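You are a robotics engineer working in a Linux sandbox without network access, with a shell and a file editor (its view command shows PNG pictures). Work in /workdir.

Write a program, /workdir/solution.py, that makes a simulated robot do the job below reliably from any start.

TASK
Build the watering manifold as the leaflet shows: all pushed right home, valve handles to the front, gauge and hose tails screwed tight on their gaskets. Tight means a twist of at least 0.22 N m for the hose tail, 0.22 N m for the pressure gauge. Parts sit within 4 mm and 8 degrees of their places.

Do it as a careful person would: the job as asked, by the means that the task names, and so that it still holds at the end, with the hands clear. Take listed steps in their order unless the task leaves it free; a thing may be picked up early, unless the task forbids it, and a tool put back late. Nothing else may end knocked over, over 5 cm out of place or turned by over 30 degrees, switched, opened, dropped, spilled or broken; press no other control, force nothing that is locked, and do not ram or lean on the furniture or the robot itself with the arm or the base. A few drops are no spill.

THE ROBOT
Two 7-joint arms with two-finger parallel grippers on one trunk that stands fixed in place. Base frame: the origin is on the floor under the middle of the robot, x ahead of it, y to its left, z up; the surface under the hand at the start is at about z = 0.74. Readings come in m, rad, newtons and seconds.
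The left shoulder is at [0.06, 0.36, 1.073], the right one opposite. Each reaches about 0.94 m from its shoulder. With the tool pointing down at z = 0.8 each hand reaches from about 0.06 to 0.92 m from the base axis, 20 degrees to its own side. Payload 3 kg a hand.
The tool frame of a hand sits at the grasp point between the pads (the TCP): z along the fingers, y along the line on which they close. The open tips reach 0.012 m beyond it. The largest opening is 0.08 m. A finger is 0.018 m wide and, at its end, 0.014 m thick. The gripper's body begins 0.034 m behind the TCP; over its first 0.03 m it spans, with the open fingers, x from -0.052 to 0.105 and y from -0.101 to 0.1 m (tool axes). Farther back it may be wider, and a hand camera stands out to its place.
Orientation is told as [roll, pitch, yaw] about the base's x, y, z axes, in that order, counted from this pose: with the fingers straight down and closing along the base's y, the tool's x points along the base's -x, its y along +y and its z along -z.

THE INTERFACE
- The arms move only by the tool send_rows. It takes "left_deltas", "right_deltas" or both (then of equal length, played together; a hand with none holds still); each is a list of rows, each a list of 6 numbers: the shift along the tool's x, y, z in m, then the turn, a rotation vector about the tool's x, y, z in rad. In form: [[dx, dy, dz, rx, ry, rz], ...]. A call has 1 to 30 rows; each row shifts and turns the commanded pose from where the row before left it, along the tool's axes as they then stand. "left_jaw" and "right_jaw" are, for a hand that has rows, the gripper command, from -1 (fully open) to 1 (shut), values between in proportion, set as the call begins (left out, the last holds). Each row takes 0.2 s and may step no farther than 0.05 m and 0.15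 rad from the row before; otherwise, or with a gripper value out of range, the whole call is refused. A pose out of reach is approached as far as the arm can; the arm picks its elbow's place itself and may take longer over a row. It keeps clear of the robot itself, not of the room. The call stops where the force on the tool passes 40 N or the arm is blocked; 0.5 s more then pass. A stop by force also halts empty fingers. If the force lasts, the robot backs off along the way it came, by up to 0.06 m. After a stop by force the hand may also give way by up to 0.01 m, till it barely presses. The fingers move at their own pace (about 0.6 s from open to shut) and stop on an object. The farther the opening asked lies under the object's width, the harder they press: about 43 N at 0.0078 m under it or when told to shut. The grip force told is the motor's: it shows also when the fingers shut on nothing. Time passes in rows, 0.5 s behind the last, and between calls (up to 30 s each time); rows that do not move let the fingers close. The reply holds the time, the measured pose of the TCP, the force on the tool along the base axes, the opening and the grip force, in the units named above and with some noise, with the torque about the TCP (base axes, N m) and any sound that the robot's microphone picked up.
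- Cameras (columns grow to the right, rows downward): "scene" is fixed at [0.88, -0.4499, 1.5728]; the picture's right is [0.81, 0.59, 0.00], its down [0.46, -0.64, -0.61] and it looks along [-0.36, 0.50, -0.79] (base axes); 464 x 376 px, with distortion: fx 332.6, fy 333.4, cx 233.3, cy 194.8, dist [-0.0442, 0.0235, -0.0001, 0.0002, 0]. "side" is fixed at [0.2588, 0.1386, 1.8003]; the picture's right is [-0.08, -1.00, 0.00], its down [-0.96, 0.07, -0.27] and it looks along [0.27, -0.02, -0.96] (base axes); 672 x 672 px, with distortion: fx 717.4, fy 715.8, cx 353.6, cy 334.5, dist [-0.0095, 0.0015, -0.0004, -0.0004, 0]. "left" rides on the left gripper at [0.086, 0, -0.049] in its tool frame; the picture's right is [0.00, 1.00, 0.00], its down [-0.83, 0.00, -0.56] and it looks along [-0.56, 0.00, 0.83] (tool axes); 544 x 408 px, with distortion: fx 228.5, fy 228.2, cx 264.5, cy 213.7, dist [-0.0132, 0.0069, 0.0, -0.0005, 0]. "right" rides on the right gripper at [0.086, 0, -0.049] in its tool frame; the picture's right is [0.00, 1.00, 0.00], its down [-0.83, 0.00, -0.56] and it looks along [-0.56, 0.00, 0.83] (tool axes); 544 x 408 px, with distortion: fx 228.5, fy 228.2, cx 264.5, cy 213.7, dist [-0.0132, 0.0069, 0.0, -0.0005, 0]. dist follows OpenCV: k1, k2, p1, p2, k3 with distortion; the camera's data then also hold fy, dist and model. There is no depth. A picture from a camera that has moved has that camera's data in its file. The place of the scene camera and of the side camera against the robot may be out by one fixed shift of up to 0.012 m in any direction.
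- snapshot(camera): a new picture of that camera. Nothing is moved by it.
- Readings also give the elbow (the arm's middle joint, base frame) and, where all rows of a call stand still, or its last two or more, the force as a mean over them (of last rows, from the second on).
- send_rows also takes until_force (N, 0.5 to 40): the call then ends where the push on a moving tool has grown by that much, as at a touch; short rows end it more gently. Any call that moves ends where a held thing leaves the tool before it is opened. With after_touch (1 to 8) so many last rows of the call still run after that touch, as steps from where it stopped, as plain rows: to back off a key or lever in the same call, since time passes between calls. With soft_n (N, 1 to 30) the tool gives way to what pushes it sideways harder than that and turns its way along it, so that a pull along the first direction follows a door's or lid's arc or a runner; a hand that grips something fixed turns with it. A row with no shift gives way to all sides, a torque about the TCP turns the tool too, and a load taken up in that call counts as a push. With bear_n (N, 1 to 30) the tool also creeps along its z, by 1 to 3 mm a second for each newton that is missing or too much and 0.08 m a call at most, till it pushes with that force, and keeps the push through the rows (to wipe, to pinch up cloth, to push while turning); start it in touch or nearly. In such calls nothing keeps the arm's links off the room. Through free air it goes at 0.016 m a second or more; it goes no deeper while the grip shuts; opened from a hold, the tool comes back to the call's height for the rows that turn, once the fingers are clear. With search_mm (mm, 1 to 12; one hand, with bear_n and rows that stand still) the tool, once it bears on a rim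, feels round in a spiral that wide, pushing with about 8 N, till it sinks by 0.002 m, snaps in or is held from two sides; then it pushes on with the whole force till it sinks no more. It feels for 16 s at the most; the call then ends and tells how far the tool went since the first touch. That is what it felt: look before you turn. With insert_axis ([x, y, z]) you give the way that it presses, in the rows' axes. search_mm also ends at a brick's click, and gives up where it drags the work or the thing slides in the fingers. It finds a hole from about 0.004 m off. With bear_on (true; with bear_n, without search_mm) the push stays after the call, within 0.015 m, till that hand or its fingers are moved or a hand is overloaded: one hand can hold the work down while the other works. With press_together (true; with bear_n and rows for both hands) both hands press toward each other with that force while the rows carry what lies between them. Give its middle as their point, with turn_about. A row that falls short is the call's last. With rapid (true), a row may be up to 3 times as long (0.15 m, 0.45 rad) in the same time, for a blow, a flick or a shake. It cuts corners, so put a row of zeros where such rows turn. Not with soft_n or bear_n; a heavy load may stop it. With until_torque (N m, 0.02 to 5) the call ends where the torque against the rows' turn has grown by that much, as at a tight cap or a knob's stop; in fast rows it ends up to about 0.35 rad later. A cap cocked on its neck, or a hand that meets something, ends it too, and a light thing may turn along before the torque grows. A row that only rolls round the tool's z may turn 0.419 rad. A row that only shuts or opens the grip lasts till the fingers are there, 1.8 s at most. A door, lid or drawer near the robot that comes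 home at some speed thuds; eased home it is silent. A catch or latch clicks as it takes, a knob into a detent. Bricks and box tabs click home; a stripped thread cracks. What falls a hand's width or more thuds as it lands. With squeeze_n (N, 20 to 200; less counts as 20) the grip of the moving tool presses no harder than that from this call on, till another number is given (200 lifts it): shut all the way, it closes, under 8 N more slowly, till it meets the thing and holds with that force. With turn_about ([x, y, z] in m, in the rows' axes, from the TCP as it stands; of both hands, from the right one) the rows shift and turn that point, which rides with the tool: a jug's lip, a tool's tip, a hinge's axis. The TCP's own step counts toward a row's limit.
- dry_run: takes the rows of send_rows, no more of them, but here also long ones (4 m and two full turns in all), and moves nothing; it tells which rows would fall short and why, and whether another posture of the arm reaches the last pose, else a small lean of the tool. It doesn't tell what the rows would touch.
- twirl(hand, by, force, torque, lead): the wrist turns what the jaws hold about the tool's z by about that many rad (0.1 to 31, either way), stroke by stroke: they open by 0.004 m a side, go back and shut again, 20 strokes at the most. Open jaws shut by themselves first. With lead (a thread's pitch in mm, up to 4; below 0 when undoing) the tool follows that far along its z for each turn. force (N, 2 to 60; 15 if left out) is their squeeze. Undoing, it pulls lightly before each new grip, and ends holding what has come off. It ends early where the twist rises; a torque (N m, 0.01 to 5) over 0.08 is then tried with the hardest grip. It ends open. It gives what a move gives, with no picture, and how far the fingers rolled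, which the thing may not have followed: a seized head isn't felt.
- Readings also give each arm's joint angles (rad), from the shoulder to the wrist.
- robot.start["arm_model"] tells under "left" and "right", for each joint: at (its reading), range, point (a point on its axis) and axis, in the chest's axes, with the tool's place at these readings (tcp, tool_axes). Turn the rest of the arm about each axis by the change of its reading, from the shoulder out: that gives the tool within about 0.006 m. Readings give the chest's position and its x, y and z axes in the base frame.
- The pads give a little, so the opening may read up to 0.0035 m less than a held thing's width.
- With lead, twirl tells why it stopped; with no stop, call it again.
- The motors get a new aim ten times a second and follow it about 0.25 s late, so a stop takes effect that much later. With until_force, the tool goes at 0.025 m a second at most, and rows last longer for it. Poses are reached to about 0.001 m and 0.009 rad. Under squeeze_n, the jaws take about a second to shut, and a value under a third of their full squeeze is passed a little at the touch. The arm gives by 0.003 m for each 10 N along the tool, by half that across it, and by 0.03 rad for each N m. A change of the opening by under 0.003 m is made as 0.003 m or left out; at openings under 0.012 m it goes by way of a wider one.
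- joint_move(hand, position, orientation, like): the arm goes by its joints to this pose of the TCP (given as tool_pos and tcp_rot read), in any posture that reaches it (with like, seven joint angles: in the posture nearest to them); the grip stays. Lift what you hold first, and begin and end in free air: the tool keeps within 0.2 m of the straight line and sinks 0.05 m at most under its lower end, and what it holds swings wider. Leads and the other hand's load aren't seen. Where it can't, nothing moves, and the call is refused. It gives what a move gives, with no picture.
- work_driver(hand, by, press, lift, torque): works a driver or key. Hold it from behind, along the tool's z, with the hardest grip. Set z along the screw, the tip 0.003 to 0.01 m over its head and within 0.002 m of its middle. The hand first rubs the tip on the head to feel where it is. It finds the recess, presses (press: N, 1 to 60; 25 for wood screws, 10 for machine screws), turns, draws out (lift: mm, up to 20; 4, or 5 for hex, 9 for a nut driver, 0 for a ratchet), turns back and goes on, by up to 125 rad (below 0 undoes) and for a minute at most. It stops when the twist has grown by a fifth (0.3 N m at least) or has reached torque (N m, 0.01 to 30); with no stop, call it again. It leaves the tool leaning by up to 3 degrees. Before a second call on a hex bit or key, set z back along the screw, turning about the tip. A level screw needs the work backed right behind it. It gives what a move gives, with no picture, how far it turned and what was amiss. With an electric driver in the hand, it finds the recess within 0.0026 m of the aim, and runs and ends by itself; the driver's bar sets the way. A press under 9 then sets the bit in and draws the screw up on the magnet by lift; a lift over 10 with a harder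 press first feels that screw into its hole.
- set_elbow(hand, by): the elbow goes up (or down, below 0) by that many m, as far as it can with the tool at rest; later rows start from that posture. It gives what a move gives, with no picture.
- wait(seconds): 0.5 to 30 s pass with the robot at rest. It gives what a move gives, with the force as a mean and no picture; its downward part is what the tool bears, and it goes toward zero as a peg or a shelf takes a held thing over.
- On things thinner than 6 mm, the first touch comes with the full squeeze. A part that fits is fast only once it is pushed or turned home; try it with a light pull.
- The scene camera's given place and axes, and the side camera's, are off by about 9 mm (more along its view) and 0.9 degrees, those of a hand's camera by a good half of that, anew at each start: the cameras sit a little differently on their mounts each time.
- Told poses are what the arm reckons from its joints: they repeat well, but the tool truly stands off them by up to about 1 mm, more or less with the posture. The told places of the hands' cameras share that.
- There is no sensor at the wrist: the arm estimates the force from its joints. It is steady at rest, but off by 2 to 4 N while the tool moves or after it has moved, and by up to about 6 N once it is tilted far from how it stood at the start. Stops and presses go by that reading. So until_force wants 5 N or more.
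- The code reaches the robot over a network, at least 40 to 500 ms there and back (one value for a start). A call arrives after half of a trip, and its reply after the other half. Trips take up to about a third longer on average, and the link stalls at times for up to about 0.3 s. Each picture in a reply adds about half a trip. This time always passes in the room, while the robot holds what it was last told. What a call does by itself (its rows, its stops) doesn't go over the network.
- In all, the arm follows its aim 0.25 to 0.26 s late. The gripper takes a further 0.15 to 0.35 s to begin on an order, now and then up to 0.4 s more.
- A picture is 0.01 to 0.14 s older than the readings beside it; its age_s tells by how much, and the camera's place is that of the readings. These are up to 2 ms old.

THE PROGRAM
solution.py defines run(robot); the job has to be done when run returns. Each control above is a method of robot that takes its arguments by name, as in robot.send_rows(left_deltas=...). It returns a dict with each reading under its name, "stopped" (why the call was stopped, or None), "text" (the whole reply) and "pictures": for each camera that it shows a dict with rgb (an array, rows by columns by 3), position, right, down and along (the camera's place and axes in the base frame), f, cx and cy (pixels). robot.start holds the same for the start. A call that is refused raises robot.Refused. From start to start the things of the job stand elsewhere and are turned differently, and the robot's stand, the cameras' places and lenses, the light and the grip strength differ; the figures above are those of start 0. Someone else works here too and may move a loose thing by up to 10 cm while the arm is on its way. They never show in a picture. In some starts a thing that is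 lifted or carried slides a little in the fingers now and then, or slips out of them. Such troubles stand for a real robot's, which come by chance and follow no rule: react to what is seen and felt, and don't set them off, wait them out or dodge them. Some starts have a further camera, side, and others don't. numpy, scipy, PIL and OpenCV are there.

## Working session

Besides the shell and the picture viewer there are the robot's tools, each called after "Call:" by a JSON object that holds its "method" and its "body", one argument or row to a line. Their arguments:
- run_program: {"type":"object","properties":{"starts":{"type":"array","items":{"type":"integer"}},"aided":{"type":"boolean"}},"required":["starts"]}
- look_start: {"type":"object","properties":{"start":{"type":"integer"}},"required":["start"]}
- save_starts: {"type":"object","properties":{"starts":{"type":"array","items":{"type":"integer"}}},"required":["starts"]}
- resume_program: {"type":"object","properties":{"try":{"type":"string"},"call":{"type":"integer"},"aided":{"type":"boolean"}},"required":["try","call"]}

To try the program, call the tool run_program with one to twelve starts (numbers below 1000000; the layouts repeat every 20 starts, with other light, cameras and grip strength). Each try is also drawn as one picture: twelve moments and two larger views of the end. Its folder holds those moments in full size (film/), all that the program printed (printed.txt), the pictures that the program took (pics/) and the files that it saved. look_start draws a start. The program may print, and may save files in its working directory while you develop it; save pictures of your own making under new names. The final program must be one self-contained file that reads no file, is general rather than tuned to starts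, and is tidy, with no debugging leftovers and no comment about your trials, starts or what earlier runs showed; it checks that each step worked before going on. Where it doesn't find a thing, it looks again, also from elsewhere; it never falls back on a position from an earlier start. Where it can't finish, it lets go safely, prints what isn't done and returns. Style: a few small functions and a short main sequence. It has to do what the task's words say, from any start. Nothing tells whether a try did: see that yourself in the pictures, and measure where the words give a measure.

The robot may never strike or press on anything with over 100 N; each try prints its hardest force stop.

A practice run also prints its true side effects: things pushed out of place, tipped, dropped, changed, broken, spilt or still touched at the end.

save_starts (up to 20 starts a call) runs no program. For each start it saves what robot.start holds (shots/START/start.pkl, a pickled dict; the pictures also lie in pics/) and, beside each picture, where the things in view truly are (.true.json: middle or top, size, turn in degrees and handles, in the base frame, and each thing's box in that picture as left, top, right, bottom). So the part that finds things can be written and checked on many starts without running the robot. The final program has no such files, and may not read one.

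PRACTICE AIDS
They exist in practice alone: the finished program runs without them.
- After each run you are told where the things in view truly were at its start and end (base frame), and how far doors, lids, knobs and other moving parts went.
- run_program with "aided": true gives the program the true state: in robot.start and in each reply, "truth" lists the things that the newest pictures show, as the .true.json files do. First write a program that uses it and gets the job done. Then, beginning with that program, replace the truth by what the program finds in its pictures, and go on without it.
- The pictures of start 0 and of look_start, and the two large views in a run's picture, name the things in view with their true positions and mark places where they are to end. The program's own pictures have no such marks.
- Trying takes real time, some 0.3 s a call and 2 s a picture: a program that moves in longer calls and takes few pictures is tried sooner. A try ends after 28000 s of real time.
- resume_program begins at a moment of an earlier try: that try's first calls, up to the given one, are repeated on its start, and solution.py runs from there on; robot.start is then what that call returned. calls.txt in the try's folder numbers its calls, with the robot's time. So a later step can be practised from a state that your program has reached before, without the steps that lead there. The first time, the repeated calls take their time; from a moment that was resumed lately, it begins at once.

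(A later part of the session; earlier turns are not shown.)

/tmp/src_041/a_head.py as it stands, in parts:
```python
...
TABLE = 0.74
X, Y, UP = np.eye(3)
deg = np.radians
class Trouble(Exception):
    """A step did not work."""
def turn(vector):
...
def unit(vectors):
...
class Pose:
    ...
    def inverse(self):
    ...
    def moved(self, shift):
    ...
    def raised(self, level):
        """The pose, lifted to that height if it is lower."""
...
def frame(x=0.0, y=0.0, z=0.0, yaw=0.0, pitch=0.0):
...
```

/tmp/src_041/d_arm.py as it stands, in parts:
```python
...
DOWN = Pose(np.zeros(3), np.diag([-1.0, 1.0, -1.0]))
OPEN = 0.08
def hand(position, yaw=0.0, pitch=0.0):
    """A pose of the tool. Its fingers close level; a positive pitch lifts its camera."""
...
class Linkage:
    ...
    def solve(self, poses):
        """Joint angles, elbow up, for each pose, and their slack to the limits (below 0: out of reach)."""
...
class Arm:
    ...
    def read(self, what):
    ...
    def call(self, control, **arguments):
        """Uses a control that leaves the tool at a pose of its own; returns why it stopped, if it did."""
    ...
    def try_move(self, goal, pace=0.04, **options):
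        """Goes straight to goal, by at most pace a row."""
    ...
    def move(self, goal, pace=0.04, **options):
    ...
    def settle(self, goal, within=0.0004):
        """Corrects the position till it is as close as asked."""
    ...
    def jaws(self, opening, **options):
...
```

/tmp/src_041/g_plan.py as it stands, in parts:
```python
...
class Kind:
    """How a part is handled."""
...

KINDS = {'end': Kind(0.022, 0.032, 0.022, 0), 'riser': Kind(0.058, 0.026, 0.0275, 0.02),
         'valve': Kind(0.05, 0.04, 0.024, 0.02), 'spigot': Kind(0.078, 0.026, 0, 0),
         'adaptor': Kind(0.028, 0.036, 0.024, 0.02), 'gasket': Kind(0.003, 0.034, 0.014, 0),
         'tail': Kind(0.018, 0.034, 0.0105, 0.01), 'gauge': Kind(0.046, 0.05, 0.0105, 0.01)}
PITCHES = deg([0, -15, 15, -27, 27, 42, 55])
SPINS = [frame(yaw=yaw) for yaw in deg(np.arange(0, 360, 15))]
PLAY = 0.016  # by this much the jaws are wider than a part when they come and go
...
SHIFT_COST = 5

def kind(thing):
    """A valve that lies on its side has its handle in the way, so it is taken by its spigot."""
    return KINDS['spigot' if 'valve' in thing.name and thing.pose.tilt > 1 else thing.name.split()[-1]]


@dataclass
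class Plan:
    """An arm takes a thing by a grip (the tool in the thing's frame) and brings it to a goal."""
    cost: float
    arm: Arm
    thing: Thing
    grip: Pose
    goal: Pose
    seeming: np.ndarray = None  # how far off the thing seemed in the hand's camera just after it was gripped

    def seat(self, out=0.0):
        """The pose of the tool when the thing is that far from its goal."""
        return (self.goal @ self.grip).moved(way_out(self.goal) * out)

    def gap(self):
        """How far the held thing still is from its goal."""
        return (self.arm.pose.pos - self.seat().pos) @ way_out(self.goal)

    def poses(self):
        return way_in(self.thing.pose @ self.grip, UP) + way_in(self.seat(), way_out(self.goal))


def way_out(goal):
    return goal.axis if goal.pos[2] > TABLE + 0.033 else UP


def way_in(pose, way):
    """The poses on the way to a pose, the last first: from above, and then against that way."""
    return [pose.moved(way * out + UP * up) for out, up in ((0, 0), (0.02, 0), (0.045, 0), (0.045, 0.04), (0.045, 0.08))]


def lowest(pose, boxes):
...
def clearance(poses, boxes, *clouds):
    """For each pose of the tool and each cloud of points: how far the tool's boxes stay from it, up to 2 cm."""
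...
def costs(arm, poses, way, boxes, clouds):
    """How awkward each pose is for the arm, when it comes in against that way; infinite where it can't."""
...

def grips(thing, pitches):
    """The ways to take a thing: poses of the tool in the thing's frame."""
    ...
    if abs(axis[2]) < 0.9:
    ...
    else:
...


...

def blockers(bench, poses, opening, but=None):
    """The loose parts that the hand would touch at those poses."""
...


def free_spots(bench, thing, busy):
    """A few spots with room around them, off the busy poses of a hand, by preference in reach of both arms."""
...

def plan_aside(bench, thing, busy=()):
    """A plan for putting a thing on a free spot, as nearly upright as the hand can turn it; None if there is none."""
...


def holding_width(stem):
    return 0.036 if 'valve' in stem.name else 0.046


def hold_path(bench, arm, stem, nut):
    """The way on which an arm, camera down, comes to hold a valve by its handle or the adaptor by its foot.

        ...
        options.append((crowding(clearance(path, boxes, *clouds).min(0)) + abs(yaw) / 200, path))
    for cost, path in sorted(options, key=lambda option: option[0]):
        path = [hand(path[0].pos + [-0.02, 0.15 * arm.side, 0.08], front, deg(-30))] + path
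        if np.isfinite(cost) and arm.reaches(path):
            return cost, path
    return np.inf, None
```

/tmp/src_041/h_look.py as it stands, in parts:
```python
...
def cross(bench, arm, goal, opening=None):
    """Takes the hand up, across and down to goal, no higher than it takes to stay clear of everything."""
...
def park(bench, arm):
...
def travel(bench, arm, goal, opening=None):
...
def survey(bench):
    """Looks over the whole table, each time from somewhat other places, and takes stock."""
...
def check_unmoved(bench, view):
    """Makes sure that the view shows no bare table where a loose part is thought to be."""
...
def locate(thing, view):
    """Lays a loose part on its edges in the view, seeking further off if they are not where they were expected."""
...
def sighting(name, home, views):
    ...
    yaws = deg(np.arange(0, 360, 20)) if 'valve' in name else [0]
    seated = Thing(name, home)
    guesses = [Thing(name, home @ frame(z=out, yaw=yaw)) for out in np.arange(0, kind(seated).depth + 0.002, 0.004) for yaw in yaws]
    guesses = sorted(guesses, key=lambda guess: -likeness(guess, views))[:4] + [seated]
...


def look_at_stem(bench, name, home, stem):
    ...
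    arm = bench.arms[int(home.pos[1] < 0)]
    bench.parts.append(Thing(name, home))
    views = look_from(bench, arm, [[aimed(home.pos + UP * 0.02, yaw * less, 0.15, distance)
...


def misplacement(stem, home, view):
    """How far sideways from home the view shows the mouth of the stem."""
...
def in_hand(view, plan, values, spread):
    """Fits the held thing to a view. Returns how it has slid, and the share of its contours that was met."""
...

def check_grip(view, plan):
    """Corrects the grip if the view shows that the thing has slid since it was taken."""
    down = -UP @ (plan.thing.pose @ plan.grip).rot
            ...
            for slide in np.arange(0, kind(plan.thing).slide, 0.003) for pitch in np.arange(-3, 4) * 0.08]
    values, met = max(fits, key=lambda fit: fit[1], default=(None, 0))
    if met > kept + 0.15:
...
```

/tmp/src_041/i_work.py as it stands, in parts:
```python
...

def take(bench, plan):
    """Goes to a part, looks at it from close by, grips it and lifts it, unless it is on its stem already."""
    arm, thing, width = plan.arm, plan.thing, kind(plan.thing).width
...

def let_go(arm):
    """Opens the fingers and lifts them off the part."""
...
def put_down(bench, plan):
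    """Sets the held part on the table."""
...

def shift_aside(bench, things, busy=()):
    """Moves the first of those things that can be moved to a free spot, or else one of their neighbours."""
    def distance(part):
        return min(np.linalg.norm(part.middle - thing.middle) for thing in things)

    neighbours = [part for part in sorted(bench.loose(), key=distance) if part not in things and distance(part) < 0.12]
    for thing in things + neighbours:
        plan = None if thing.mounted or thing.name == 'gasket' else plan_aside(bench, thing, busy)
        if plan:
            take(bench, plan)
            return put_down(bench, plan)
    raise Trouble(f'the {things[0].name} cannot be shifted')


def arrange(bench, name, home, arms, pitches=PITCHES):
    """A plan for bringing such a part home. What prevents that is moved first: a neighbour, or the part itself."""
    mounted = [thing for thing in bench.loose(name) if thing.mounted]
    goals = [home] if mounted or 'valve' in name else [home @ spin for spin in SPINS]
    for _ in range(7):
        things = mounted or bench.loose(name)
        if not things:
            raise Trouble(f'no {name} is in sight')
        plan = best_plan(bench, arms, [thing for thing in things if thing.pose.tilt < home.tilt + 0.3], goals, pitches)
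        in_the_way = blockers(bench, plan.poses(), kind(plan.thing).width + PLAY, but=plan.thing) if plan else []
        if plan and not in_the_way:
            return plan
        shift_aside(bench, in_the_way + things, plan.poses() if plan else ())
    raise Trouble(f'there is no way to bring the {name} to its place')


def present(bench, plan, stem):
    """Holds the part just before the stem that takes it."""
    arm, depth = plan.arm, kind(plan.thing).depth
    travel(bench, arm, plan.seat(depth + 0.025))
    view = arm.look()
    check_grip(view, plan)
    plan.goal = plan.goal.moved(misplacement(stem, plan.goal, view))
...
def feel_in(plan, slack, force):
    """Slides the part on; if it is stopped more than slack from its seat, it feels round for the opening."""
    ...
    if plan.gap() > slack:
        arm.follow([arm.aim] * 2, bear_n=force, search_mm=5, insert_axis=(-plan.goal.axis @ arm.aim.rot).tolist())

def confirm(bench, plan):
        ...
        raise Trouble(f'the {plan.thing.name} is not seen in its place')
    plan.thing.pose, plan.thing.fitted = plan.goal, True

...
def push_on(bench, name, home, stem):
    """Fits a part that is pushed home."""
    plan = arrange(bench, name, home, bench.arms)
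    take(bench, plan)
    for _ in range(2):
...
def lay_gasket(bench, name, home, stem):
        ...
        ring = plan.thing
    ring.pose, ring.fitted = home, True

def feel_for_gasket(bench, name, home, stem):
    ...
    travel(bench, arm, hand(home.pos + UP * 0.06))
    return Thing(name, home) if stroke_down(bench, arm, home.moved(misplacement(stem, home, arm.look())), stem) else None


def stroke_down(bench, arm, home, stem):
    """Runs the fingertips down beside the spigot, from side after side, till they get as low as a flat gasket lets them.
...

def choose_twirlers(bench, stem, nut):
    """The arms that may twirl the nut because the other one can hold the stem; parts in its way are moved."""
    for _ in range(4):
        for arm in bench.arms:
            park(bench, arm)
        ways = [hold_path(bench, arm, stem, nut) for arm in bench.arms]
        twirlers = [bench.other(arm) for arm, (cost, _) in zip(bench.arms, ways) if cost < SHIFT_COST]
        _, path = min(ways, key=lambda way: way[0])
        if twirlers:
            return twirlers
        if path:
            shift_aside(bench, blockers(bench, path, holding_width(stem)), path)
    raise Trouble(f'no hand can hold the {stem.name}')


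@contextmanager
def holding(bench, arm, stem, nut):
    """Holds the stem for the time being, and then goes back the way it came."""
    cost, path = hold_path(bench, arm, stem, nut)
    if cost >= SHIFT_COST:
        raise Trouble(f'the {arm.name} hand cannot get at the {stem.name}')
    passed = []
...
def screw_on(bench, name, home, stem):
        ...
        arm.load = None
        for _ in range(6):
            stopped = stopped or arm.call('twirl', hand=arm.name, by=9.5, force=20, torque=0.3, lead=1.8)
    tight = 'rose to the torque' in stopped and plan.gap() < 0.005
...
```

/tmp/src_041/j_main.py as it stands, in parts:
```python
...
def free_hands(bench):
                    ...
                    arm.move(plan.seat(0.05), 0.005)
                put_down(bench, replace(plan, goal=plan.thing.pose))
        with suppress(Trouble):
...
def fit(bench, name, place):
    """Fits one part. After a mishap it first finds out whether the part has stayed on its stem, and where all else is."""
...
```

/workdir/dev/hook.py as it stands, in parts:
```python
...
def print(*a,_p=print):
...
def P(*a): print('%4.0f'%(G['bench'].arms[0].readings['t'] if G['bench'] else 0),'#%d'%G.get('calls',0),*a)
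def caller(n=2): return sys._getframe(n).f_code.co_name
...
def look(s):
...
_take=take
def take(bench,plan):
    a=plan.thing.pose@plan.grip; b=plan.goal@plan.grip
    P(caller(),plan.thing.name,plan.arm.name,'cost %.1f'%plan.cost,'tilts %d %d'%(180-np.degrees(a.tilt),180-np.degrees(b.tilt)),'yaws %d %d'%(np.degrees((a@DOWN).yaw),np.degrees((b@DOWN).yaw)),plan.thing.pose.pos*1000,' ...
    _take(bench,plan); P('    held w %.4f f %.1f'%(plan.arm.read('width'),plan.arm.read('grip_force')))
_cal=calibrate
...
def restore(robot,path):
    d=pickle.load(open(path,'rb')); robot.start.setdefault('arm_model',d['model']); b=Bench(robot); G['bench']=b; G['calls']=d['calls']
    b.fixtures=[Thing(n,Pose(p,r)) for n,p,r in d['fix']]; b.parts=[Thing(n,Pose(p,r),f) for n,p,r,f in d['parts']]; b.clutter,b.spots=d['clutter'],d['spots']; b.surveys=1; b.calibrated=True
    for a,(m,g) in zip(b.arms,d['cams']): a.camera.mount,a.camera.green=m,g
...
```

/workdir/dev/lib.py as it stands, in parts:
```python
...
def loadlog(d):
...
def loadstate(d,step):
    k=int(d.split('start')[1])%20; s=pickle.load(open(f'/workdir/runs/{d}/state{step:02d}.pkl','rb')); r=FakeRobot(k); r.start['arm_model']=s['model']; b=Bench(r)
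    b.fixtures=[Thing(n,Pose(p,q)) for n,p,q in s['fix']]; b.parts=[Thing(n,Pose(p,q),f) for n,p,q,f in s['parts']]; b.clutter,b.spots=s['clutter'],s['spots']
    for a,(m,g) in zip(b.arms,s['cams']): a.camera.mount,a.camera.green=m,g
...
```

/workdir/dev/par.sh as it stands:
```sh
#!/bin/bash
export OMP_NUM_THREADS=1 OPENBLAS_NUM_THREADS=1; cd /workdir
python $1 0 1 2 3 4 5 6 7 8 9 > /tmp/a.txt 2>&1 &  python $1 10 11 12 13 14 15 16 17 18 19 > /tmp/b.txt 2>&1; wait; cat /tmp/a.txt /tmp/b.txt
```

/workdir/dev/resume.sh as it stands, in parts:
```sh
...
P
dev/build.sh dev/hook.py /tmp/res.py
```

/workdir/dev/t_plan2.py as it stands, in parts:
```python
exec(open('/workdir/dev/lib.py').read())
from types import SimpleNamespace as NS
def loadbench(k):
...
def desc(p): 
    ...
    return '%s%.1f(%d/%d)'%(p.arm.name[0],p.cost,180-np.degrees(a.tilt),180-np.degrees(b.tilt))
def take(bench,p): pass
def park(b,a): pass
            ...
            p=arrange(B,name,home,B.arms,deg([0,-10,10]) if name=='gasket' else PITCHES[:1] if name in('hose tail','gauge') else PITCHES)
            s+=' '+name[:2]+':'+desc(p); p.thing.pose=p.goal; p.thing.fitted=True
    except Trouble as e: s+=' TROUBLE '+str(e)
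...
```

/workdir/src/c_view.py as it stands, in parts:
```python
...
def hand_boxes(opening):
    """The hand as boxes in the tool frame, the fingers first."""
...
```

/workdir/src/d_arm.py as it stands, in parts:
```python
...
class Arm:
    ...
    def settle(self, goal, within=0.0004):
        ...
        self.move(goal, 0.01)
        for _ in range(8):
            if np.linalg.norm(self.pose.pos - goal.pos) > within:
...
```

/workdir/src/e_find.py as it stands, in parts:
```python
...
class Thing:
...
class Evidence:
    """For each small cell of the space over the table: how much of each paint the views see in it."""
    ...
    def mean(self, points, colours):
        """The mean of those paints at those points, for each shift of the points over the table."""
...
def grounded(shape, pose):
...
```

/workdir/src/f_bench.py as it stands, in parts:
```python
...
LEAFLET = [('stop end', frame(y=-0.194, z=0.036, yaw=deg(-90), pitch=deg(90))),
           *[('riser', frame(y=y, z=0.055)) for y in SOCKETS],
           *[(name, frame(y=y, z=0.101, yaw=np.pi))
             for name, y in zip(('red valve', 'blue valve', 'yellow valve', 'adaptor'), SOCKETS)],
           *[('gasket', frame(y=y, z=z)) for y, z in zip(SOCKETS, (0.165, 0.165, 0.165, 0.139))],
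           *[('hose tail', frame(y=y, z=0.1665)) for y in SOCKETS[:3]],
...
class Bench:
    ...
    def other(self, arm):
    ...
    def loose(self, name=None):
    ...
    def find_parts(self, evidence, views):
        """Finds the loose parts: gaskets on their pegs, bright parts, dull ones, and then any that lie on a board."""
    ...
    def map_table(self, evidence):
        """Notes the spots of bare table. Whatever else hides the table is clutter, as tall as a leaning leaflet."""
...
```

```bash
cd /workdir; cat > /tmp/sub.py <<'P'
def sub(f,a,b,n=1):
    s=open(f).read(); assert s.count(a)>=1,(f,a); assert n==0 or s.count(a)==n,(f,a,s.count(a)); open(f,'w').write(s.replace(a,b))
def between(f,a,b,new):
    s=open(f).read(); i=s.index(a); j=s.index(b,i) if b else len(s); open(f,'w').write(s[:i]+new+s[j:])
P
python - <<'P'
exec(open('/tmp/sub.py').read())
f='src/g_plan.py'
between(f,"KINDS = {","PITCHES =","""KINDS = {'end': Kind(0.022, 0.032, 0.022, 0), 'riser': Kind(0.058, 0.026, 0.0275, 0.02),
         'valve': Kind(0.05, 0.04, 0.024, 0.02), 'fallen valve': Kind(0.078, 0.026, 0, 0),
         'gasket': Kind(0.005, 0.034, 0.014, 0), 'fallen gasket': Kind(0.0135, 0.034, 0.014, 0),
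         'adaptor': Kind(0.028, 0.036, 0.024, 0.02), 'tail': Kind(0.018, 0.034, 0.0105, 0.01),
         'gauge': Kind(0.046, 0.05, 0.0105, 0.01)}
""")
between(f,"def kind(thing)","def way_in",'''def kind(thing):
    """A fallen valve has its handle in the way and is taken by its spigot; a gasket off its peg, by the very tips."""
    name = thing.name.split()[-1]
    fallen = {'valve': thing.pose.tilt > 1, 'gasket': thing.pose.pos[2] < TABLE + 0.019}.get(name)
    return KINDS['fallen ' + name if fallen else name]


@dataclass
class Plan:
    """An arm takes a thing by a grip (the tool in the thing's frame) and brings it to a goal, against a way."""
    cost: float
    arm: Arm
    thing: Thing
    grip: Pose
    opening: float
    goal: Pose
    way: np.ndarray
    seeming: np.ndarray = None  # how far off the thing seemed in the hand's camera just after it was gripped

    def seat(self, out=0.0):
        """The pose of the tool when the thing is that far from its goal."""
        return (self.goal @ self.grip).moved(self.way * out)

    def gap(self):
        """How far the held thing still is from its goal."""
        return (self.arm.pose.pos - self.seat().pos) @ self.way

    def poses(self):
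        return way_in(self.thing.pose @ self.grip, UP) + way_in(self.seat(), self.way)


''')
between(f,"def grips(","def blockers",'''def grips(thing, pitches, anyhow):
    """The ways to take a thing, across its axis or else anyhow: poses of the tool in the thing's frame."""
    points, axis = [thing.pose @ (UP * kind(thing).height)], thing.pose.axis
    if anyhow:
        points, yaws = [thing.middle + axis * shift for shift in (0, -0.008, 0.008)], deg(np.arange(0, 360, 15))
    elif 'valve' in thing.name and axis[2] > 0.9:
        yaws = thing.pose.yaw + deg([-30, -15, 0, 15, 30, 150, 165, 180, 195, 210])
    elif abs(axis[2]) < 0.99:
        yaws = np.arctan2(axis[1], axis[0]) + deg([0, 180])
    else:
        yaws = thing.pose.yaw + deg(np.arange(0, 360, 30 if thing.name == 'gasket' else 15))
    levels = [0.002 - lowest(hand([0, 0, 0], 0, pitch), hand_boxes(OPEN)) for pitch in pitches]
    return [thing.pose.inverse() @ hand(point, yaw, pitch).raised(level)
            for point in points for yaw in yaws for pitch, level in zip(pitches, levels)]


def best_plan(bench, arms, things, goals, way, pitches=PITCHES, limit=np.inf, anyhow=False):
    """The least awkward way to bring one of the things to one of the goals, or None if it costs more than limit."""
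    best = None
    for choice in (pitches[:1], pitches[1:]):
        for arm, thing in itertools.product(arms, things) if len(choice) else ():
            options, opening = grips(thing, choice, anyhow), OPEN if anyhow else kind(thing).width + PLAY
            boxes, others = hand_boxes(opening), [part for part in bench.loose() if part is not thing]
            skins = [part.skin for part in others]
            taking = costs(arm, [thing.pose @ grip for grip in options], UP, boxes, [bench.points(others), *skins])
            usable = [k for k in np.argsort(taking)[:40] if taking[k] < limit]
            if usable:
                placing = costs(arm, [goal @ options[k] for k in usable for goal in goals], way, boxes,
                                [bench.points(bench.loose()), *skins])
                total = taking[usable, None] + placing.reshape(len(usable), -1)
                k, goal = np.unravel_index(total.argmin(), total.shape)
                if total.min() < limit:
                    limit = total.min()
                    best = Plan(limit, arm, thing, options[usable[k]], opening, goals[goal], way)
        if limit < 1.3:
            break
    return best


''')
between(f,"def plan_aside(","def holding_width",'''def plan_aside(bench, thing, busy, anyhow):
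    """A plan for putting a thing on a free spot, or None. Held across its axis, it is turned as upright as can be."""
    centred = thing.pose.moved(-thing.middle)
    hinge = unit(np.cross(centred.axis + X * 1e-6, UP))
    swings = [0] if anyhow else [centred.tilt] + [swing for swing in deg([87, 76, 0]) if swing < centred.tilt - 0.01]
    for swing, spot in itertools.product(swings, list(free_spots(bench, thing, busy))):
        turned = grounded(thing.shape, Pose(spot * 0, turn(hinge * swing)) @ centred)
        goals = [(spin @ turned).moved(spot + UP * 0.001) for spin in SPINS]
        plan = best_plan(bench, bench.arms, [thing], goals, UP, limit=SHIFT_COST, anyhow=anyhow)
        if plan:
            return plan
    return None


''')
sub(f,'''    for cost, path in sorted(options, key=lambda option: option[0]):
''','''    for rank, (cost, path) in enumerate(sorted(options, key=lambda option: option[0])):
''')
sub(f,'''            return cost, path
    return np.inf''','''            return cost + (rank > 0), path
    return np.inf''')
f='src/h_look.py'
sub(f,"    guesses = [Thing(name, home @ frame(z=out, yaw=yaw)) for out in np.arange(0, kind(seated).depth + 0.002, 0.004) for yaw in yaws]",
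"    outs = np.arange(0, kind(seated).depth + 0.002, 0.004)\n    guesses = [replace(seated, pose=home @ frame(z=out, yaw=yaw)) for out in outs for yaw in yaws]")
sub(f,"seated = Thing(name, home)","seated = Thing(name, home, mounted=True)")
sub(f,"bench.parts.append(Thing(name, home))","bench.parts.append(Thing(name, home, mounted=True))")
sub(f,"    values, met = max(fits, key=lambda fit: fit[1], default=(None, 0))","    values, met = max(fits, key=lambda fit: fit[1])")
f='src/i_work.py'
between(f,"def take(","def let_go",'''def take(bench, plan, close):
    """Goes to a part, looks at it from close by, closes on it and lifts it, unless it is on its stem already."""
    arm, thing = plan.arm, plan.thing
    travel(bench, arm, (thing.pose @ plan.grip).moved(UP * 0.06), plan.opening)
    view = arm.look()
    check_unmoved(bench, view)
    locate(thing, view)
    arm.move((thing.pose @ plan.grip).moved(UP * 0.045))
    arm.move(thing.pose @ plan.grip, 0.005, until_force=10)
    if thing.name == 'gasket':
        reach_round(plan)
    close(plan)
    arm.load = plan
    if not thing.mounted:
        arm.move(arm.aim.moved(UP * 0.02), 0.005)


def grasp(plan):
    """Grips a rigid part, and notes how it looks in the hand."""
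    arm, thing = plan.arm, plan.thing
    for _ in range(3):
        width = arm.jaws(0)
        if arm.read('grip_force') > 10:
            break
    if not (width > 0.012 if plan.opening == OPEN else -0.005 < width - kind(thing).width < 0.004):
        raise Trouble(f'the fingers did not close on the {thing.name}')
    plan.grip = thing.pose.inverse() @ arm.pose
    plan.seeming, _ = in_hand(arm.look(), plan, np.zeros(4), (0.002, 0.002, 0.002, 0.02))


def reach_round(plan):
    """Centres the fingers on a gasket, with their tips well past it, or else just off what it lies on."""
    arm, ring = plan.arm, plan.thing
    pose = ring.pose @ plan.grip
    arm.settle(pose)
    sink = pose.pos[2] - ring.pose.pos[2] - KINDS['gasket'].height
    if sink > 0.002:
        arm.try_move(pose.moved(-UP * sink), 0.002, until_force=6)
        plan.grip = ring.pose.inverse() @ pose.moved(UP * (arm.pose.pos[2] + 0.0004 - pose.pos[2]))
        arm.settle(ring.pose @ plan.grip)


def squeeze(plan):
    """Grips a gasket that need not stay round."""
    plan.arm.jaws(0.03)


def pinch(plan):
    """Lifts a gasket, held so lightly that it stays round. The jaws close unevenly, so that takes some tries."""
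    arm, pose, asked = plan.arm, plan.thing.pose @ plan.grip, 0.0343
    for _ in range(70):
        arm.move(pose, opening=0.04)
        width, force = arm.jaws(asked), arm.read('grip_force')
        if 0.4 < force < 2 and 0.55 < steady_grip(arm) < 1.6:
            arm.try_move(pose.moved(UP * 0.008), 0.0015)
            if steady_grip(arm) > 0.45 and arm.read('width') > width - 0.00028:
                return
            arm.try_move(pose, 0.002)
        asked += 0.0002 if force > 1.6 else -0.00006
    raise Trouble('the gasket could not be held lightly')


def steady_grip(arm):
    forces = []
    for _ in range(3):
        arm.call('wait', seconds=0.5)
        forces.append(arm.read('grip_force'))
    return np.mean(forces)


''')
between(f,"def shift_aside(","def present",'''def shift_aside(bench, things, busy=()):
    """Moves the first of those things that can be moved to a free spot, if need be anyhow, or else a neighbour."""
    def distance(part):
        return min(np.linalg.norm(part.middle - thing.middle) for thing in things)

    movable = [part for part in sorted(bench.loose(), key=distance) if not part.mounted and kind(part) != KINDS['gasket']]
    choices = [(thing, False) for thing in things if thing in movable]
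    choices += [(thing, True) for thing, _ in choices if thing.pose.tilt > 1 and thing.name != 'gasket']
    choices += [(part, False) for part in movable if part not in things and distance(part) < 0.12]
    for thing, anyhow in choices:
        plan = plan_aside(bench, thing, busy, anyhow)
        if plan:
            take(bench, plan, squeeze if thing.name == 'gasket' else grasp)
            put_down(bench, plan)
            return survey(bench) if anyhow else None
    raise Trouble(f'the {things[0].name} cannot be shifted')


def arrange(bench, name, home, arms, pitches=PITCHES):
    """A plan for bringing such a part home. What prevents that is moved first: a neighbour, or the part itself."""
    mounted = [thing for thing in bench.loose(name) if thing.mounted]
    goals = [home] if mounted or 'valve' in name else [home @ spin for spin in SPINS]
    for _ in range(7):
        things = mounted or bench.loose(name)
        if not things:
            raise Trouble(f'no {name} is in sight')
        standing = [thing for thing in things if thing.pose.tilt < home.tilt + 0.3]
        plan = best_plan(bench, arms, standing, goals, home.axis, pitches)
        in_the_way = blockers(bench, plan.poses(), plan.opening, but=plan.thing) if plan else []
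        if plan and not in_the_way:
            return plan
        shift_aside(bench, in_the_way + things, plan.poses() if plan else ())
    raise Trouble(f'there is no way to bring the {name} to its place')


''')
sub(f,'''    check_grip(view, plan)
''','''    if kind(plan.thing).slide:
        check_grip(view, plan)
''')
sub(f,"insert_axis=(-plan.goal.axis @ arm.aim.rot)","insert_axis=(-plan.way @ arm.aim.rot)")
sub(f,"    plan.thing.pose, plan.thing.fitted = plan.goal, True","    plan.thing.pose, plan.thing.mounted, plan.thing.fitted = plan.goal, True, True")
sub(f,'''    plan = arrange(bench, name, home, bench.arms)
    take(bench, plan)''','''    plan = arrange(bench, name, home, bench.arms)
    take(bench, plan, grasp)''')
sub(f,'''        take(bench, plan)
        present''','''        take(bench, plan, pinch)
        present''')
sub(f,"    ring.pose, ring.fitted = home, True","    ring.pose, ring.mounted, ring.fitted = home, True, True")
sub(f,'''    return Thing(name, home) if stroke_down(bench, arm, home.moved(misplacement(stem, home, arm.look())), stem) else None
''','''    present = stroke_down(bench, arm, home.moved(misplacement(stem, home, arm.look())), stem)
    return Thing(name, home, mounted=True) if present else None
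'''.replace('present','stayed'))
between(f,"def choose_twirlers(","@contextmanager",'''def choose_twirlers(bench, stem, nut):
    """The arms that may twirl the nut because the other one can hold the stem well; parts in its way are moved.

    If the nut is on the stem from an earlier go, the arms take turns.
    """
    started = any(part.mounted for part in bench.loose(nut.name))
    for _ in range(4):
        for arm in bench.arms:
            park(bench, arm)
        ways = [hold_path(bench, arm, stem, nut) for arm in bench.arms]
        least, path = min(ways, key=lambda way: way[0])
        limit = SHIFT_COST if started else min(least + 0.8, SHIFT_COST)
        twirlers = [bench.other(arm) for arm, (cost, _) in zip(bench.arms, ways) if cost < limit]
        if twirlers:
            return [twirlers[bench.surveys % len(twirlers)]] if started else twirlers
        if path:
            shift_aside(bench, blockers(bench, path, holding_width(stem)), path)
    raise Trouble(f'no hand can hold the {stem.name}')


''')
between(f,"    take(bench, plan)\n    if not plan.thing.mounted:","        for _ in range(6):\n            stopped",'''    take(bench, plan, grasp)
    if not plan.thing.mounted:
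        present(bench, plan, stem)
    arm.load = None  # the thread takes the nut at the first touch, so it is never drawn back
    feel_in(plan, 0.0095, 8)
    with holding(bench, bench.other(arm), stem, Thing(name, plan.goal)):
''')
f='src/j_main.py'
sub(f,"put_down(bench, replace(plan, goal=plan.thing.pose))","put_down(bench, replace(plan, goal=plan.thing.pose, way=UP))")
sub(f,"range(6)","range(8)")
f='dev/hook.py'
sub(f,"def take(bench,plan):","def take(bench,plan,close):")
sub(f,"P(caller(),plan.thing.name,plan.arm.name,'cost %.1f'%plan.cost,","P(caller(),plan.thing.name,plan.arm.name,close.__name__,'ANYHOW'*(plan.opening==OPEN),'tilt %d>%d'%(np.degrees(plan.thing.pose.tilt),np.degrees(plan.goal.tilt)),'cost %.1f'%plan.cost,")
sub(f,"_take(bench,plan)","_take(bench,plan,close)")
sub(f,"Thing(n,Pose(p,r),f)","Thing(n,Pose(p,r),f,f)")
sub('dev/lib.py',"Thing(n,Pose(p,q),f)","Thing(n,Pose(p,q),f,f)")
f='dev/t_plan2.py'
sub(f,"def take(bench,p): pass","def take(bench,p,c): pass")
sub(f,"p.thing.fitted=True","p.thing.fitted=p.thing.mounted=True")
P
dev/par.sh dev/t_plan.py
```

```text
0 17 3725 2788 [] [np.float32(0.69), np.float32(0.71), np.float32(0.71), np.float32(0.74)] 19
1 17 2099 2457 [] [np.float32(0.76), np.float32(0.74), np.float32(0.73), np.float32(0.73)] 17
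2 17 4316 2816 [] [np.float32(0.74), np.float32(0.74), np.float32(0.72), np.float32(0.72)] 17
3 17 3336 2694 [] [np.float32(0.72), np.float32(0.71), np.float32(0.72), np.float32(0.72)] 14
4 17 3600 3062 [] [np.float32(0.75), np.float32(0.74), np.float32(0.72), np.float32(0.72)] 21
5 17 5045 3179 [] [np.float32(0.74), np.float32(0.73), np.float32(0.71), np.float32(0.72)] 14
6 17 4304 2611 [] [np.float32(0.72), np.float32(0.74), np.float32(0.71), np.float32(0.72)] 17
7 17 4479 3017 [] [np.float32(0.71), np.float32(0.7), np.float32(0.7), np.float32(0.72)] 18
8 17 5014 2925 [] [np.float32(0.75), np.float32(0.73), np.float32(0.72), np.float32(0.72)] 18
9 17 3046 2627 [] [np.float32(0.73), np.float32(0.73), np.float32(0.72), np.float32(0.73)] 14
10 17 4548 2638 [] [np.float32(0.72), np.float32(0.71), np.float32(0.71), np.float32(0.7)] 21
11 17 3630 2655 [] [np.float32(0.72), np.float32(0.71), np.float32(0.69), np.float32(0.71)] 18
12 17 3165 2359 [] [np.float32(0.73), np.float32(0.73), np.float32(0.71), np.float32(0.7)] 18
13 17 4847 2983 [] [np.float32(0.72), np.float32(0.7), np.float32(0.71), np.float32(0.71)] 14
14 17 5660 2746 [] [np.float32(0.72), np.float32(0.71), np.float32(0.71), np.float32(0.73)] 17
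15 17 4927 3444 [] [np.float32(0.7), np.float32(0.7), np.float32(0.7), np.float32(0.7)] 15
16 17 3448 2669 [] [np.float32(0.73), np.float32(0.73), np.float32(0.71), np.float32(0.71)] 15
17 17 4688 3229 [] [np.float32(0.74), np.float32(0.72), np.float32(0.73), np.float32(0.73)] 15
18 17 5258 2747 [] [np.float32(0.7), np.float32(0.67), np.float32(0.64), np.float32(0.62)] 17
19 17 4654 3132 [] [np.float32(0.72), np.float32(0.72), np.float32(0.71), np.float32(0.71)] 20
```

```bash
cd /workdir; python - <<'P'
exec(open('/tmp/sub.py').read())
sub('src/i_work.py',"    feel_in(plan, 0.0095, 8)\n","    if plan.gap() > 0.008:\n        feel_in(plan, 0.0095, 8)\n")
P
cat > /tmp/b.py <<'E'
import sys; sys.path.insert(0,'/workdir/dev')
from lib import *
_s=search
def search(name,count,*a):
    for r,t in _s(name,count,*a):
        if name in show: print('   ',name,a[-1],'%.2f'%r,t.middle,t.pose.axis)
        yield r,t
for d,a,step,show in (('041_start11',127,12,['gasket']),('041_start6',23,0,['gauge']),('041_start6',60,5,['red valve'])):
    V=loadlog(d)[a:a+10]; b=loadstate(d,step); t0=time.time(); E=Evidence(V); b.find_parts(E,V); b.map_table(E); print(d,len(b.parts),time.time()-t0)
    for t in b.loose(show[0]):
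        print(t.middle,t.pose.axis)
        for anyhow in (False,True):
            t0=time.time(); p=plan_aside(b,t,(),anyhow); print(anyhow,p and (p.cost,p.arm.name,np.degrees(p.goal.tilt),180-np.degrees((t.pose@p.grip).tilt)),time.time()-t0)
        if t.name=='gasket':
            home=b.fixtures[0].pose@LEAFLET[12][1]; p=best_plan(b,b.arms,[t],[home@s for s in SPINS],UP,deg([0,-10,10])); print(p and (p.cost,p.grip.pos,[x.name for x in blockers(b,p.poses(),p.opening,t)]))
E
python /tmp/b.py; dev/par.sh dev/t_plan2.py | cut -c1-420
```

```text
041_start11 17 11.419653177261353
[ 0.561  -0.0558  0.742 ] [0. 0. 1.]
False None 5.9748735427856445
True None 11.40512466430664
None
041_start6 17 13.291773319244385
[0.4597 0.0714 0.7624] [ 0.2725 -0.0469 -0.961 ]
False (np.float64(3.043961806013611), 'right', np.float64(87.94538744053185), np.float64(41.99999999999997)) 2.87795090675354
True (np.float64(0.22523967627876695), 'right', np.float64(163.94538744025417), np.float64(0.0)) 2.106313467025757
041_start6 17 14.677180051803589
[0.7177 0.207  0.7564] [-0.573  -0.8196  0.    ]
False None 2.867359161376953
True (np.float64(1.2968689755477207), 'left', np.float64(89.99999999999999), np.float64(1.478779324770585e-06)) 0.7285354137420654
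 0 ASIDE[gauge r0.3 t0 [0.38 0.16]] ASIDE[stop end l0.3 t0 [ 0.39 -0.19]] st:r2.1(27/63) ri:l0.3 ri:l0.3 ri:l0.4 ri:l0.6 re:l0.4 bl:l0.5 ye:r0.6 ad:r0.3 ga:l1.7 ga:l1.7 ga:r1.7 ga:l1.4 H0.3(0,65) ho:l0.5 H0.3(0,65) ho:l0.5 H0.3(0,65) ho:r0.5 H1.5(15,77) ga:r0.3 21s
 1 ASIDE[stop end l0.3 t0 [ 0.43 -0.21]] ASIDE[stop end l0.3 t0 [ 0.54 -0.24]] ASIDE[stop end l0.3 t0 [ 0.43 -0.24]] ASIDE[stop end l0.3 t0 [ 0.54 -0.24]] ASIDE[stop end l0.3 t0 [ 0.43 -0.24]] ASIDE[stop end l0.3 t0 [ 0.54 -0.24]] ASIDE[stop end l0.3 t0 [ 0.43 -0.24]] TROUBLE there is no way to bring the stop end to its place 7s
 2 ASIDE[gauge r0.3 t0 [0.32 0.04]] st:r2.2(27/63) ri:r0.3 ri:l0.3 ri:l0.3 ri:r0.3 re:l0.6 bl:l0.6 ye:l0.5 ad:r0.3 ga:r1.7 ga:l1.7 ga:l1.7 ga:r1.3 H0.3(0,65) ho:l0.6 H0.3(0,65) ho:l0.5 H0.3(0,65) ASIDE[hose tail l2.0(55/31) t25 [0.37 0.17]] ho:r0.5 H1.5(14,77) ga:r0.3 22s
 3 ASIDE[gauge r0.4 t0 [ 0.46 -0.25]] st:r2.2(27/63) ri:l0.3 ri:l0.4 ri:r0.5 ri:l0.8(15/15) re:l0.4 bl:l0.5 ye:l0.5 ad:r0.3 ga:l1.7 ga:r1.6 ga:l1.7 ga:r1.9(9/9) H0.3(0,65) ho:l0.5 H0.3(0,65) ho:r0.5 H0.3(0,65) ho:l0.5 H1.6(25,77) ga:l0.3 20s
 4 ASIDE[stop end l0.9 t0 [ 0.41 -0.28]] st:r2.1(26/63) ri:l0.3 ri:r0.3 ri:r0.3 ri:l0.4 re:l0.6 bl:l0.7 ye:r0.6 ad:l0.3 ga:l1.7 ga:l1.7 ga:l2.1 ga:l1.9(9/9) H0.3(0,65) ho:l0.5 H0.3(0,65) ASIDE[hose tail r0.3 t112 [0.37 0.  ]] ASIDE[hose tail l1.8(54/31) t25 [ 0.41 -0.27]] ho:l0.5 H0.3(0,65) ASIDE[hose tail l2.0(55/31) t25 [0.38 0.02]] ho:l0.5 H1.5(15,77) ga:l0.3 26s
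 5 st:r2.2(27/63) ri:r0.3 ri:r0.3 ri:r0.3 ri:r0.3 re:l0.5 bl:r0.7 ye:r0.6 ad:l0.3 ga:l1.7 ga:l1.6 ga:r1.6 ga:l1.3 H0.3(0,65) ho:l0.5 H0.3(0,65) ho:l0.6 H0.3(0,65) ASIDE[hose tail l2.1(41/33) t36 [0.27 0.01]] ho:r0.5 H1.5(14,77) ga:l0.3 21s
 6 ASIDE[gauge r0.3 t0 [0.38 0.09]] ASIDE[adaptor r0.4 t0 [0.49 0.15]] st:r1.9(27/63) ri:r0.3 ri:r0.3 ri:r0.3 ri:l0.4 re:l0.4 bl:l0.5 ye:l0.5 ad:l0.3 ga:l1.7 ga:r1.7 ga:r1.7 ga:l1.3 H0.3(0,65) ho:r0.5 H0.3(0,65) ho:r0.5 H0.3(0,65) ASIDE[hose tail l2.0(55/31) t25 [0.47 0.19]] ho:r0.5 H1.6(34,77) ga:l0.3 21s
 7 ASIDE[adaptor r0.3 t0 [0.32 0.06]] st:r3.5(27/63) ri:r0.3 ri:l0.3 ri:l0.3 ri:l0.3 re:l0.4 bl:r0.6 ye:l0.8 ad:r0.3 ga:r1.6 ga:l1.7 ga:l1.7 ga:l1.4 H0.3(0,65) ho:l0.5 H0.3(0,65) ho:l0.6 H0.3(0,65) ASIDE[hose tail l2.0(55/31) t25 [0.32 0.07]] ho:r0.5 H1.6(25,77) ga:l0.3 23s
 8 ASIDE[gauge l0.3 t0 [ 0.62 -0.02]] st:r2.1(27/63) ri:l0.3 ri:l0.4 ri:r0.4 ri:l0.9 re:l0.5 bl:l0.6 ye:l1.3(15/15) ad:r0.3 ga:l1.7 ga:r1.7 ga:r1.7 ga:r1.4 H0.3(0,65) ASIDE[hose tail r0.2 t0 [ 0.42 -0.13]] ho:l0.5 H0.3(0,65) ASIDE[hose tail l1.9(54/31) t25 [ 0.42 -0.12]] ho:r0.5 H0.3(0,65) ASIDE[hose tail l2.0(27/59) t25 [ 0.37 -0.08]] ho:l0.5 H1.5(15,77) ga:r0.4 22s
 9 ASIDE[gauge r0.8 t0 [ 0.42 -0.28]] st:r2.3(27/63) ri:l0.3 ri:r0.3 ri:r0.3 ri:l0.4 re:l0.5 bl:l0.7 ye:l0.4 ad:r0.3 ga:l1.7 ga:r1.6 ga:l1.7 ga:r1.3 H0.3(0,65) ho:l0.5 H0.3(0,65) ho:r0.5 H0.3(0,65) ho:r0.5 H1.5(15,77) ga:r0.8 20s
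10 ASIDE[stop end r0.3 t0 [0.38 0.21]] ASIDE[gauge r1.2(27/27) t0 [ 0.36 -0.33]] ASIDE[adaptor r0.3 t0 [0.41 0.32]] st:r1.9(27/63) ri:r0.3 ri:l0.3 ri:r0.3 ri:l0.3 re:l0.4 bl:l0.4 ye:l0.5 ad:r0.3 ga:l1.6 ga:r1.6 ga:l1.6 ga:r1.3 H0.3(0,65) ho:r0.5 H0.3(0,65) ho:l0.6 H0.3(0,65) ho:r0.6 H1.5(15,77) ga:l0.3 23s
11 ASIDE[stop end r1.0 t0 [ 0.41 -0.31]] st:r3.5(27/63) ri:l0.3 ri:r0.3 ri:l0.3 ri:l0.8(15/15) re:l0.4 bl:l0.5 ye:r0.6 ad:r0.3 ga:l1.7 ga:r1.7 ga:l1.7 ga:r1.3 H0.3(0,65) ho:l0.5 H0.3(0,65) ASIDE[hose tail l1.6 t112 [ 0.4  -0.14]] ASIDE[hose tail r2.0(27/59) t25 [ 0.42 -0.29]] ho:l0.6 H0.3(0,65) ASIDE[hose tail r1.8(14/60) t36 [ 0.38 -0.12]] ho:l0.5 H1.5(14,77) ga:l0.3 30s
12 ASIDE[stop end r0.9 t0 [ 0.42 -0.32]] ASIDE[gauge r0.3 t0 [0.42 0.3 ]] st:r2.9(27/63) ri:l0.3 ri:r0.3 ri:r0.3 ri:l0.4 re:l0.5 bl:l0.7 ye:r0.6 ad:r0.3 ga:l1.7 ga:r1.6 ga:l1.7 ga:r1.3 H0.3(0,65) ho:l0.5 H0.3(0,65) ho:r0.5 H0.3(0,65) ASIDE[hose tail r2.0(27/59) t25 [0.42 0.01]] ho:r0.5 H1.5(14,77) ga:r0.3 21s
13 ASIDE[stop end r1.3 t0 [ 0.4  -0.31]] ASIDE[gauge r0.3 t0 [ 0.68 -0.09]] st:r2.0(54/37) ri:l0.3 ri:r0.3 ri:r0.3 ri:r0.3 re:l0.6 bl:l0.8 ye:l0.5 ad:r0.3 ga:l1.7 ga:l1.7 ga:l1.6 ga:r1.3 H0.3(0,65) ho:r0.5 H0.3(0,65) ho:r0.5 H0.3(0,65) ASIDE[hose tail l2.0(15/60) t36 [ 0.41 -0.23]] ho:l0.5 H1.5(14,77) ga:r0.3 24s
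14 ASIDE[gauge r0.3 t0 [0.4  0.24]] st:r2.4(55/37) ri:r0.3 ri:l0.3 ri:l0.3 ri:l0.4 re:l0.4 bl:l0.6 ye:l0.5 ad:l0.3 ga:r1.7 ga:l1.6 ga:r1.7 ga:r1.3 H0.3(0,65) ho:r0.5 H0.3(0,65) ho:l0.6 H0.3(0,65) ho:l0.6 H1.6(35,77) ga:r0.3 21s
15 ASIDE[adaptor l0.3 t0 [ 0.32 -0.28]] st:r2.0(27/62) ri:r0.3 ri:r0.3 ri:r0.3 ri:r0.3 re:l0.6 bl:l0.5 ye:r0.5 ad:l0.3 ga:l1.7 ga:l1.7 ga:l1.7 ga:r1.4 H0.3(0,65) ho:l0.5 H0.3(0,65) ho:l0.5 H0.3(0,65) ASIDE[hose tail l1.8(55/31) t25 [ 0.42 -0.28]] ho:l0.5 H1.8(59,77) ga:r0.4 22s
16 ASIDE[adaptor l0.3 t0 [ 0.37 -0.1 ]] st:r2.2(27/63) ri:l0.3 ri:l0.3 ri:r0.3 ri:l0.4 re:l0.4 bl:l0.8 ye:l0.5 ad:l0.3 ga:l1.7 ga:l2.0 ga:l2.3(10/10) ga:l2.1(10/10) H0.3(0,65) ho:l0.5 H0.3(0,65) ho:l0.5 H0.3(0,65) ASIDE[hose tail l2.0(55/31) t25 [ 0.37 -0.09]] ho:l0.5 H1.5(14,77) ga:l0.3 22s
17 ASIDE[stop end l0.3 t0 [ 0.41 -0.26]] st:r3.4(27/63) ri:r0.3 ri:l0.3 ri:r0.3 ri:l0.4 re:l0.4 bl:l0.4 ye:l0.5 ad:l0.7(15/15) ga:l1.7 ga:l1.7 ga:l1.6 ga:r1.3 H0.3(0,65) ho:l0.5 H0.3(0,65) ho:l0.6 H0.3(0,65) ASIDE[hose tail l1.9(54/31) t25 [ 0.39 -0.18]] ho:l0.5 H1.5(14,77) ga:r0.3 20s
18 ASIDE[gauge r0.3 t0 [0.4  0.13]] st:r2.1(27/63) ri:r0.3 ri:r0.3 ri:l0.4 ri:l0.4 re:l0.5 bl:l0.5 ye:r0.5 ad:r0.3 ga:r1.7 ga:l1.7 ga:r1.7 ga:r1.3 H1.2(0,61) ho:r0.5 H0.3(0,65) ho:l0.6 H0.3(0,65) ASIDE[hose tail r1.8(54/31) t25 [0.44 0.25]] ho:r0.5 H1.7(44,77) ga:r0.3 21s
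19 ASIDE[adaptor l0.3 t0 [ 0.29 -0.1 ]] st:r2.1(54/37) ri:l0.3 ri:l0.3 ri:r0.4 ri:l0.4 re:l0.4 bl:r0.7 ye:l0.7 ad:l0.3 ga:l1.8 ga:r1.7 ga:l1.7 ga:r1.4 H0.3(0,65) ho:l0.6 H0.3(0,65) ho:r0.5 H0.3(0,65) ASIDE[hose tail l1.8(54/31) t25 [ 0.4  -0.21]] ho:l0.5 H1.5(14,77) ga:l0.3 20s
```

```bash
cd /workdir; cat > /tmp/b.py <<'E'
import sys; sys.argv=sys.argv[:1]
exec(open('/workdir/dev/t_plan2.py').read())
V=loadlog('041_start11')[127:137]; b=loadstate('041_start11',12); E=Evidence(V); b.find_parts(E,V); b.map_table(E); s=''
def survey(b): pass
try: p=arrange(b,'gasket',b.fixtures[0].pose@LEAFLET[12][1],b.arms,deg([0,-10,10])); print(desc(p))
except Trouble as t: print(t)
print(s)
B=loadbench(1); home=B.fixtures[0].pose@LEAFLET[0][1]; print(home.pos,[(t.name,t.pose.pos[:2]) for t in B.parts if np.linalg.norm(t.pose.pos-home.pos)<0.2], B.fixtures[1].pose.pos)
c=B.clutter[np.linalg.norm(B.clutter-home.pos,axis=1)<0.2]; print(len(c),c.min(0) if len(c) else '',c.max(0) if len(c) else '')
t=B.loose('stop end')[0]; boxes=hand_boxes(0.048)
for g in grips(t,deg([-27,27,42,55]),False)[:4]:
    poses=[home@sp@g for sp in SPINS]; poses=[q for q in poses if lowest(q,boxes)>-0.004]
    for q in poses: print('%d %d'%(180-np.degrees(q.tilt),np.degrees((q@DOWN).yaw)),'low %.4f'%lowest(q,boxes),clearance(way_in(q,home.axis),boxes,B.clutter,B.fixtures[0].skin,B.fixtures[1].skin).min(0),[a.linkage.solve([q])[1].round(2) for a in B.arms])
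E
python /tmp/b.py
```

```text
l0.7(0/0)
 ASIDE[hose tail r2.1(27/27) t112 [ 0.46 -0.17]] ASIDE[gasket l2.1(15/15) t0 [ 0.42 -0.28]]
[ 0.67   -0.0438  0.776 ] [('gasket', array([0.5562, 0.0811])), ('hose tail', array([ 0.547 , -0.1304])), ('gauge', array([ 0.6676, -0.1302])), ('adaptor', array([ 0.5687, -0.0499]))] [0.5555 0.1786 0.74  ]
0  
62 -89 low 0.0096 [0.02  0.011 0.02 ] [array([-1.]), array([0.84])]
63 -62 low 0.0058 [0.02   0.0109 0.02  ] [array([-1.]), array([0.88])]
63 -116 low 0.0058 [0.02   0.0102 0.02  ] [array([-1.]), array([0.8])]
44 70 low -0.0013 [0.02   0.0026 0.02  ] [array([-1.]), array([0.73])]
37 79 low 0.0081 [0.02   0.0111 0.02  ] [array([-1.]), array([0.86])]
35 90 low 0.0114 [0.02  0.011 0.02 ] [array([-1.]), array([0.93])]
37 100 low 0.0081 [0.02   0.0109 0.02  ] [array([-0.02]), array([0.96])]
44 109 low -0.0013 [0.02   0.0048 0.02  ] [array([0.3]), array([0.52])]
```

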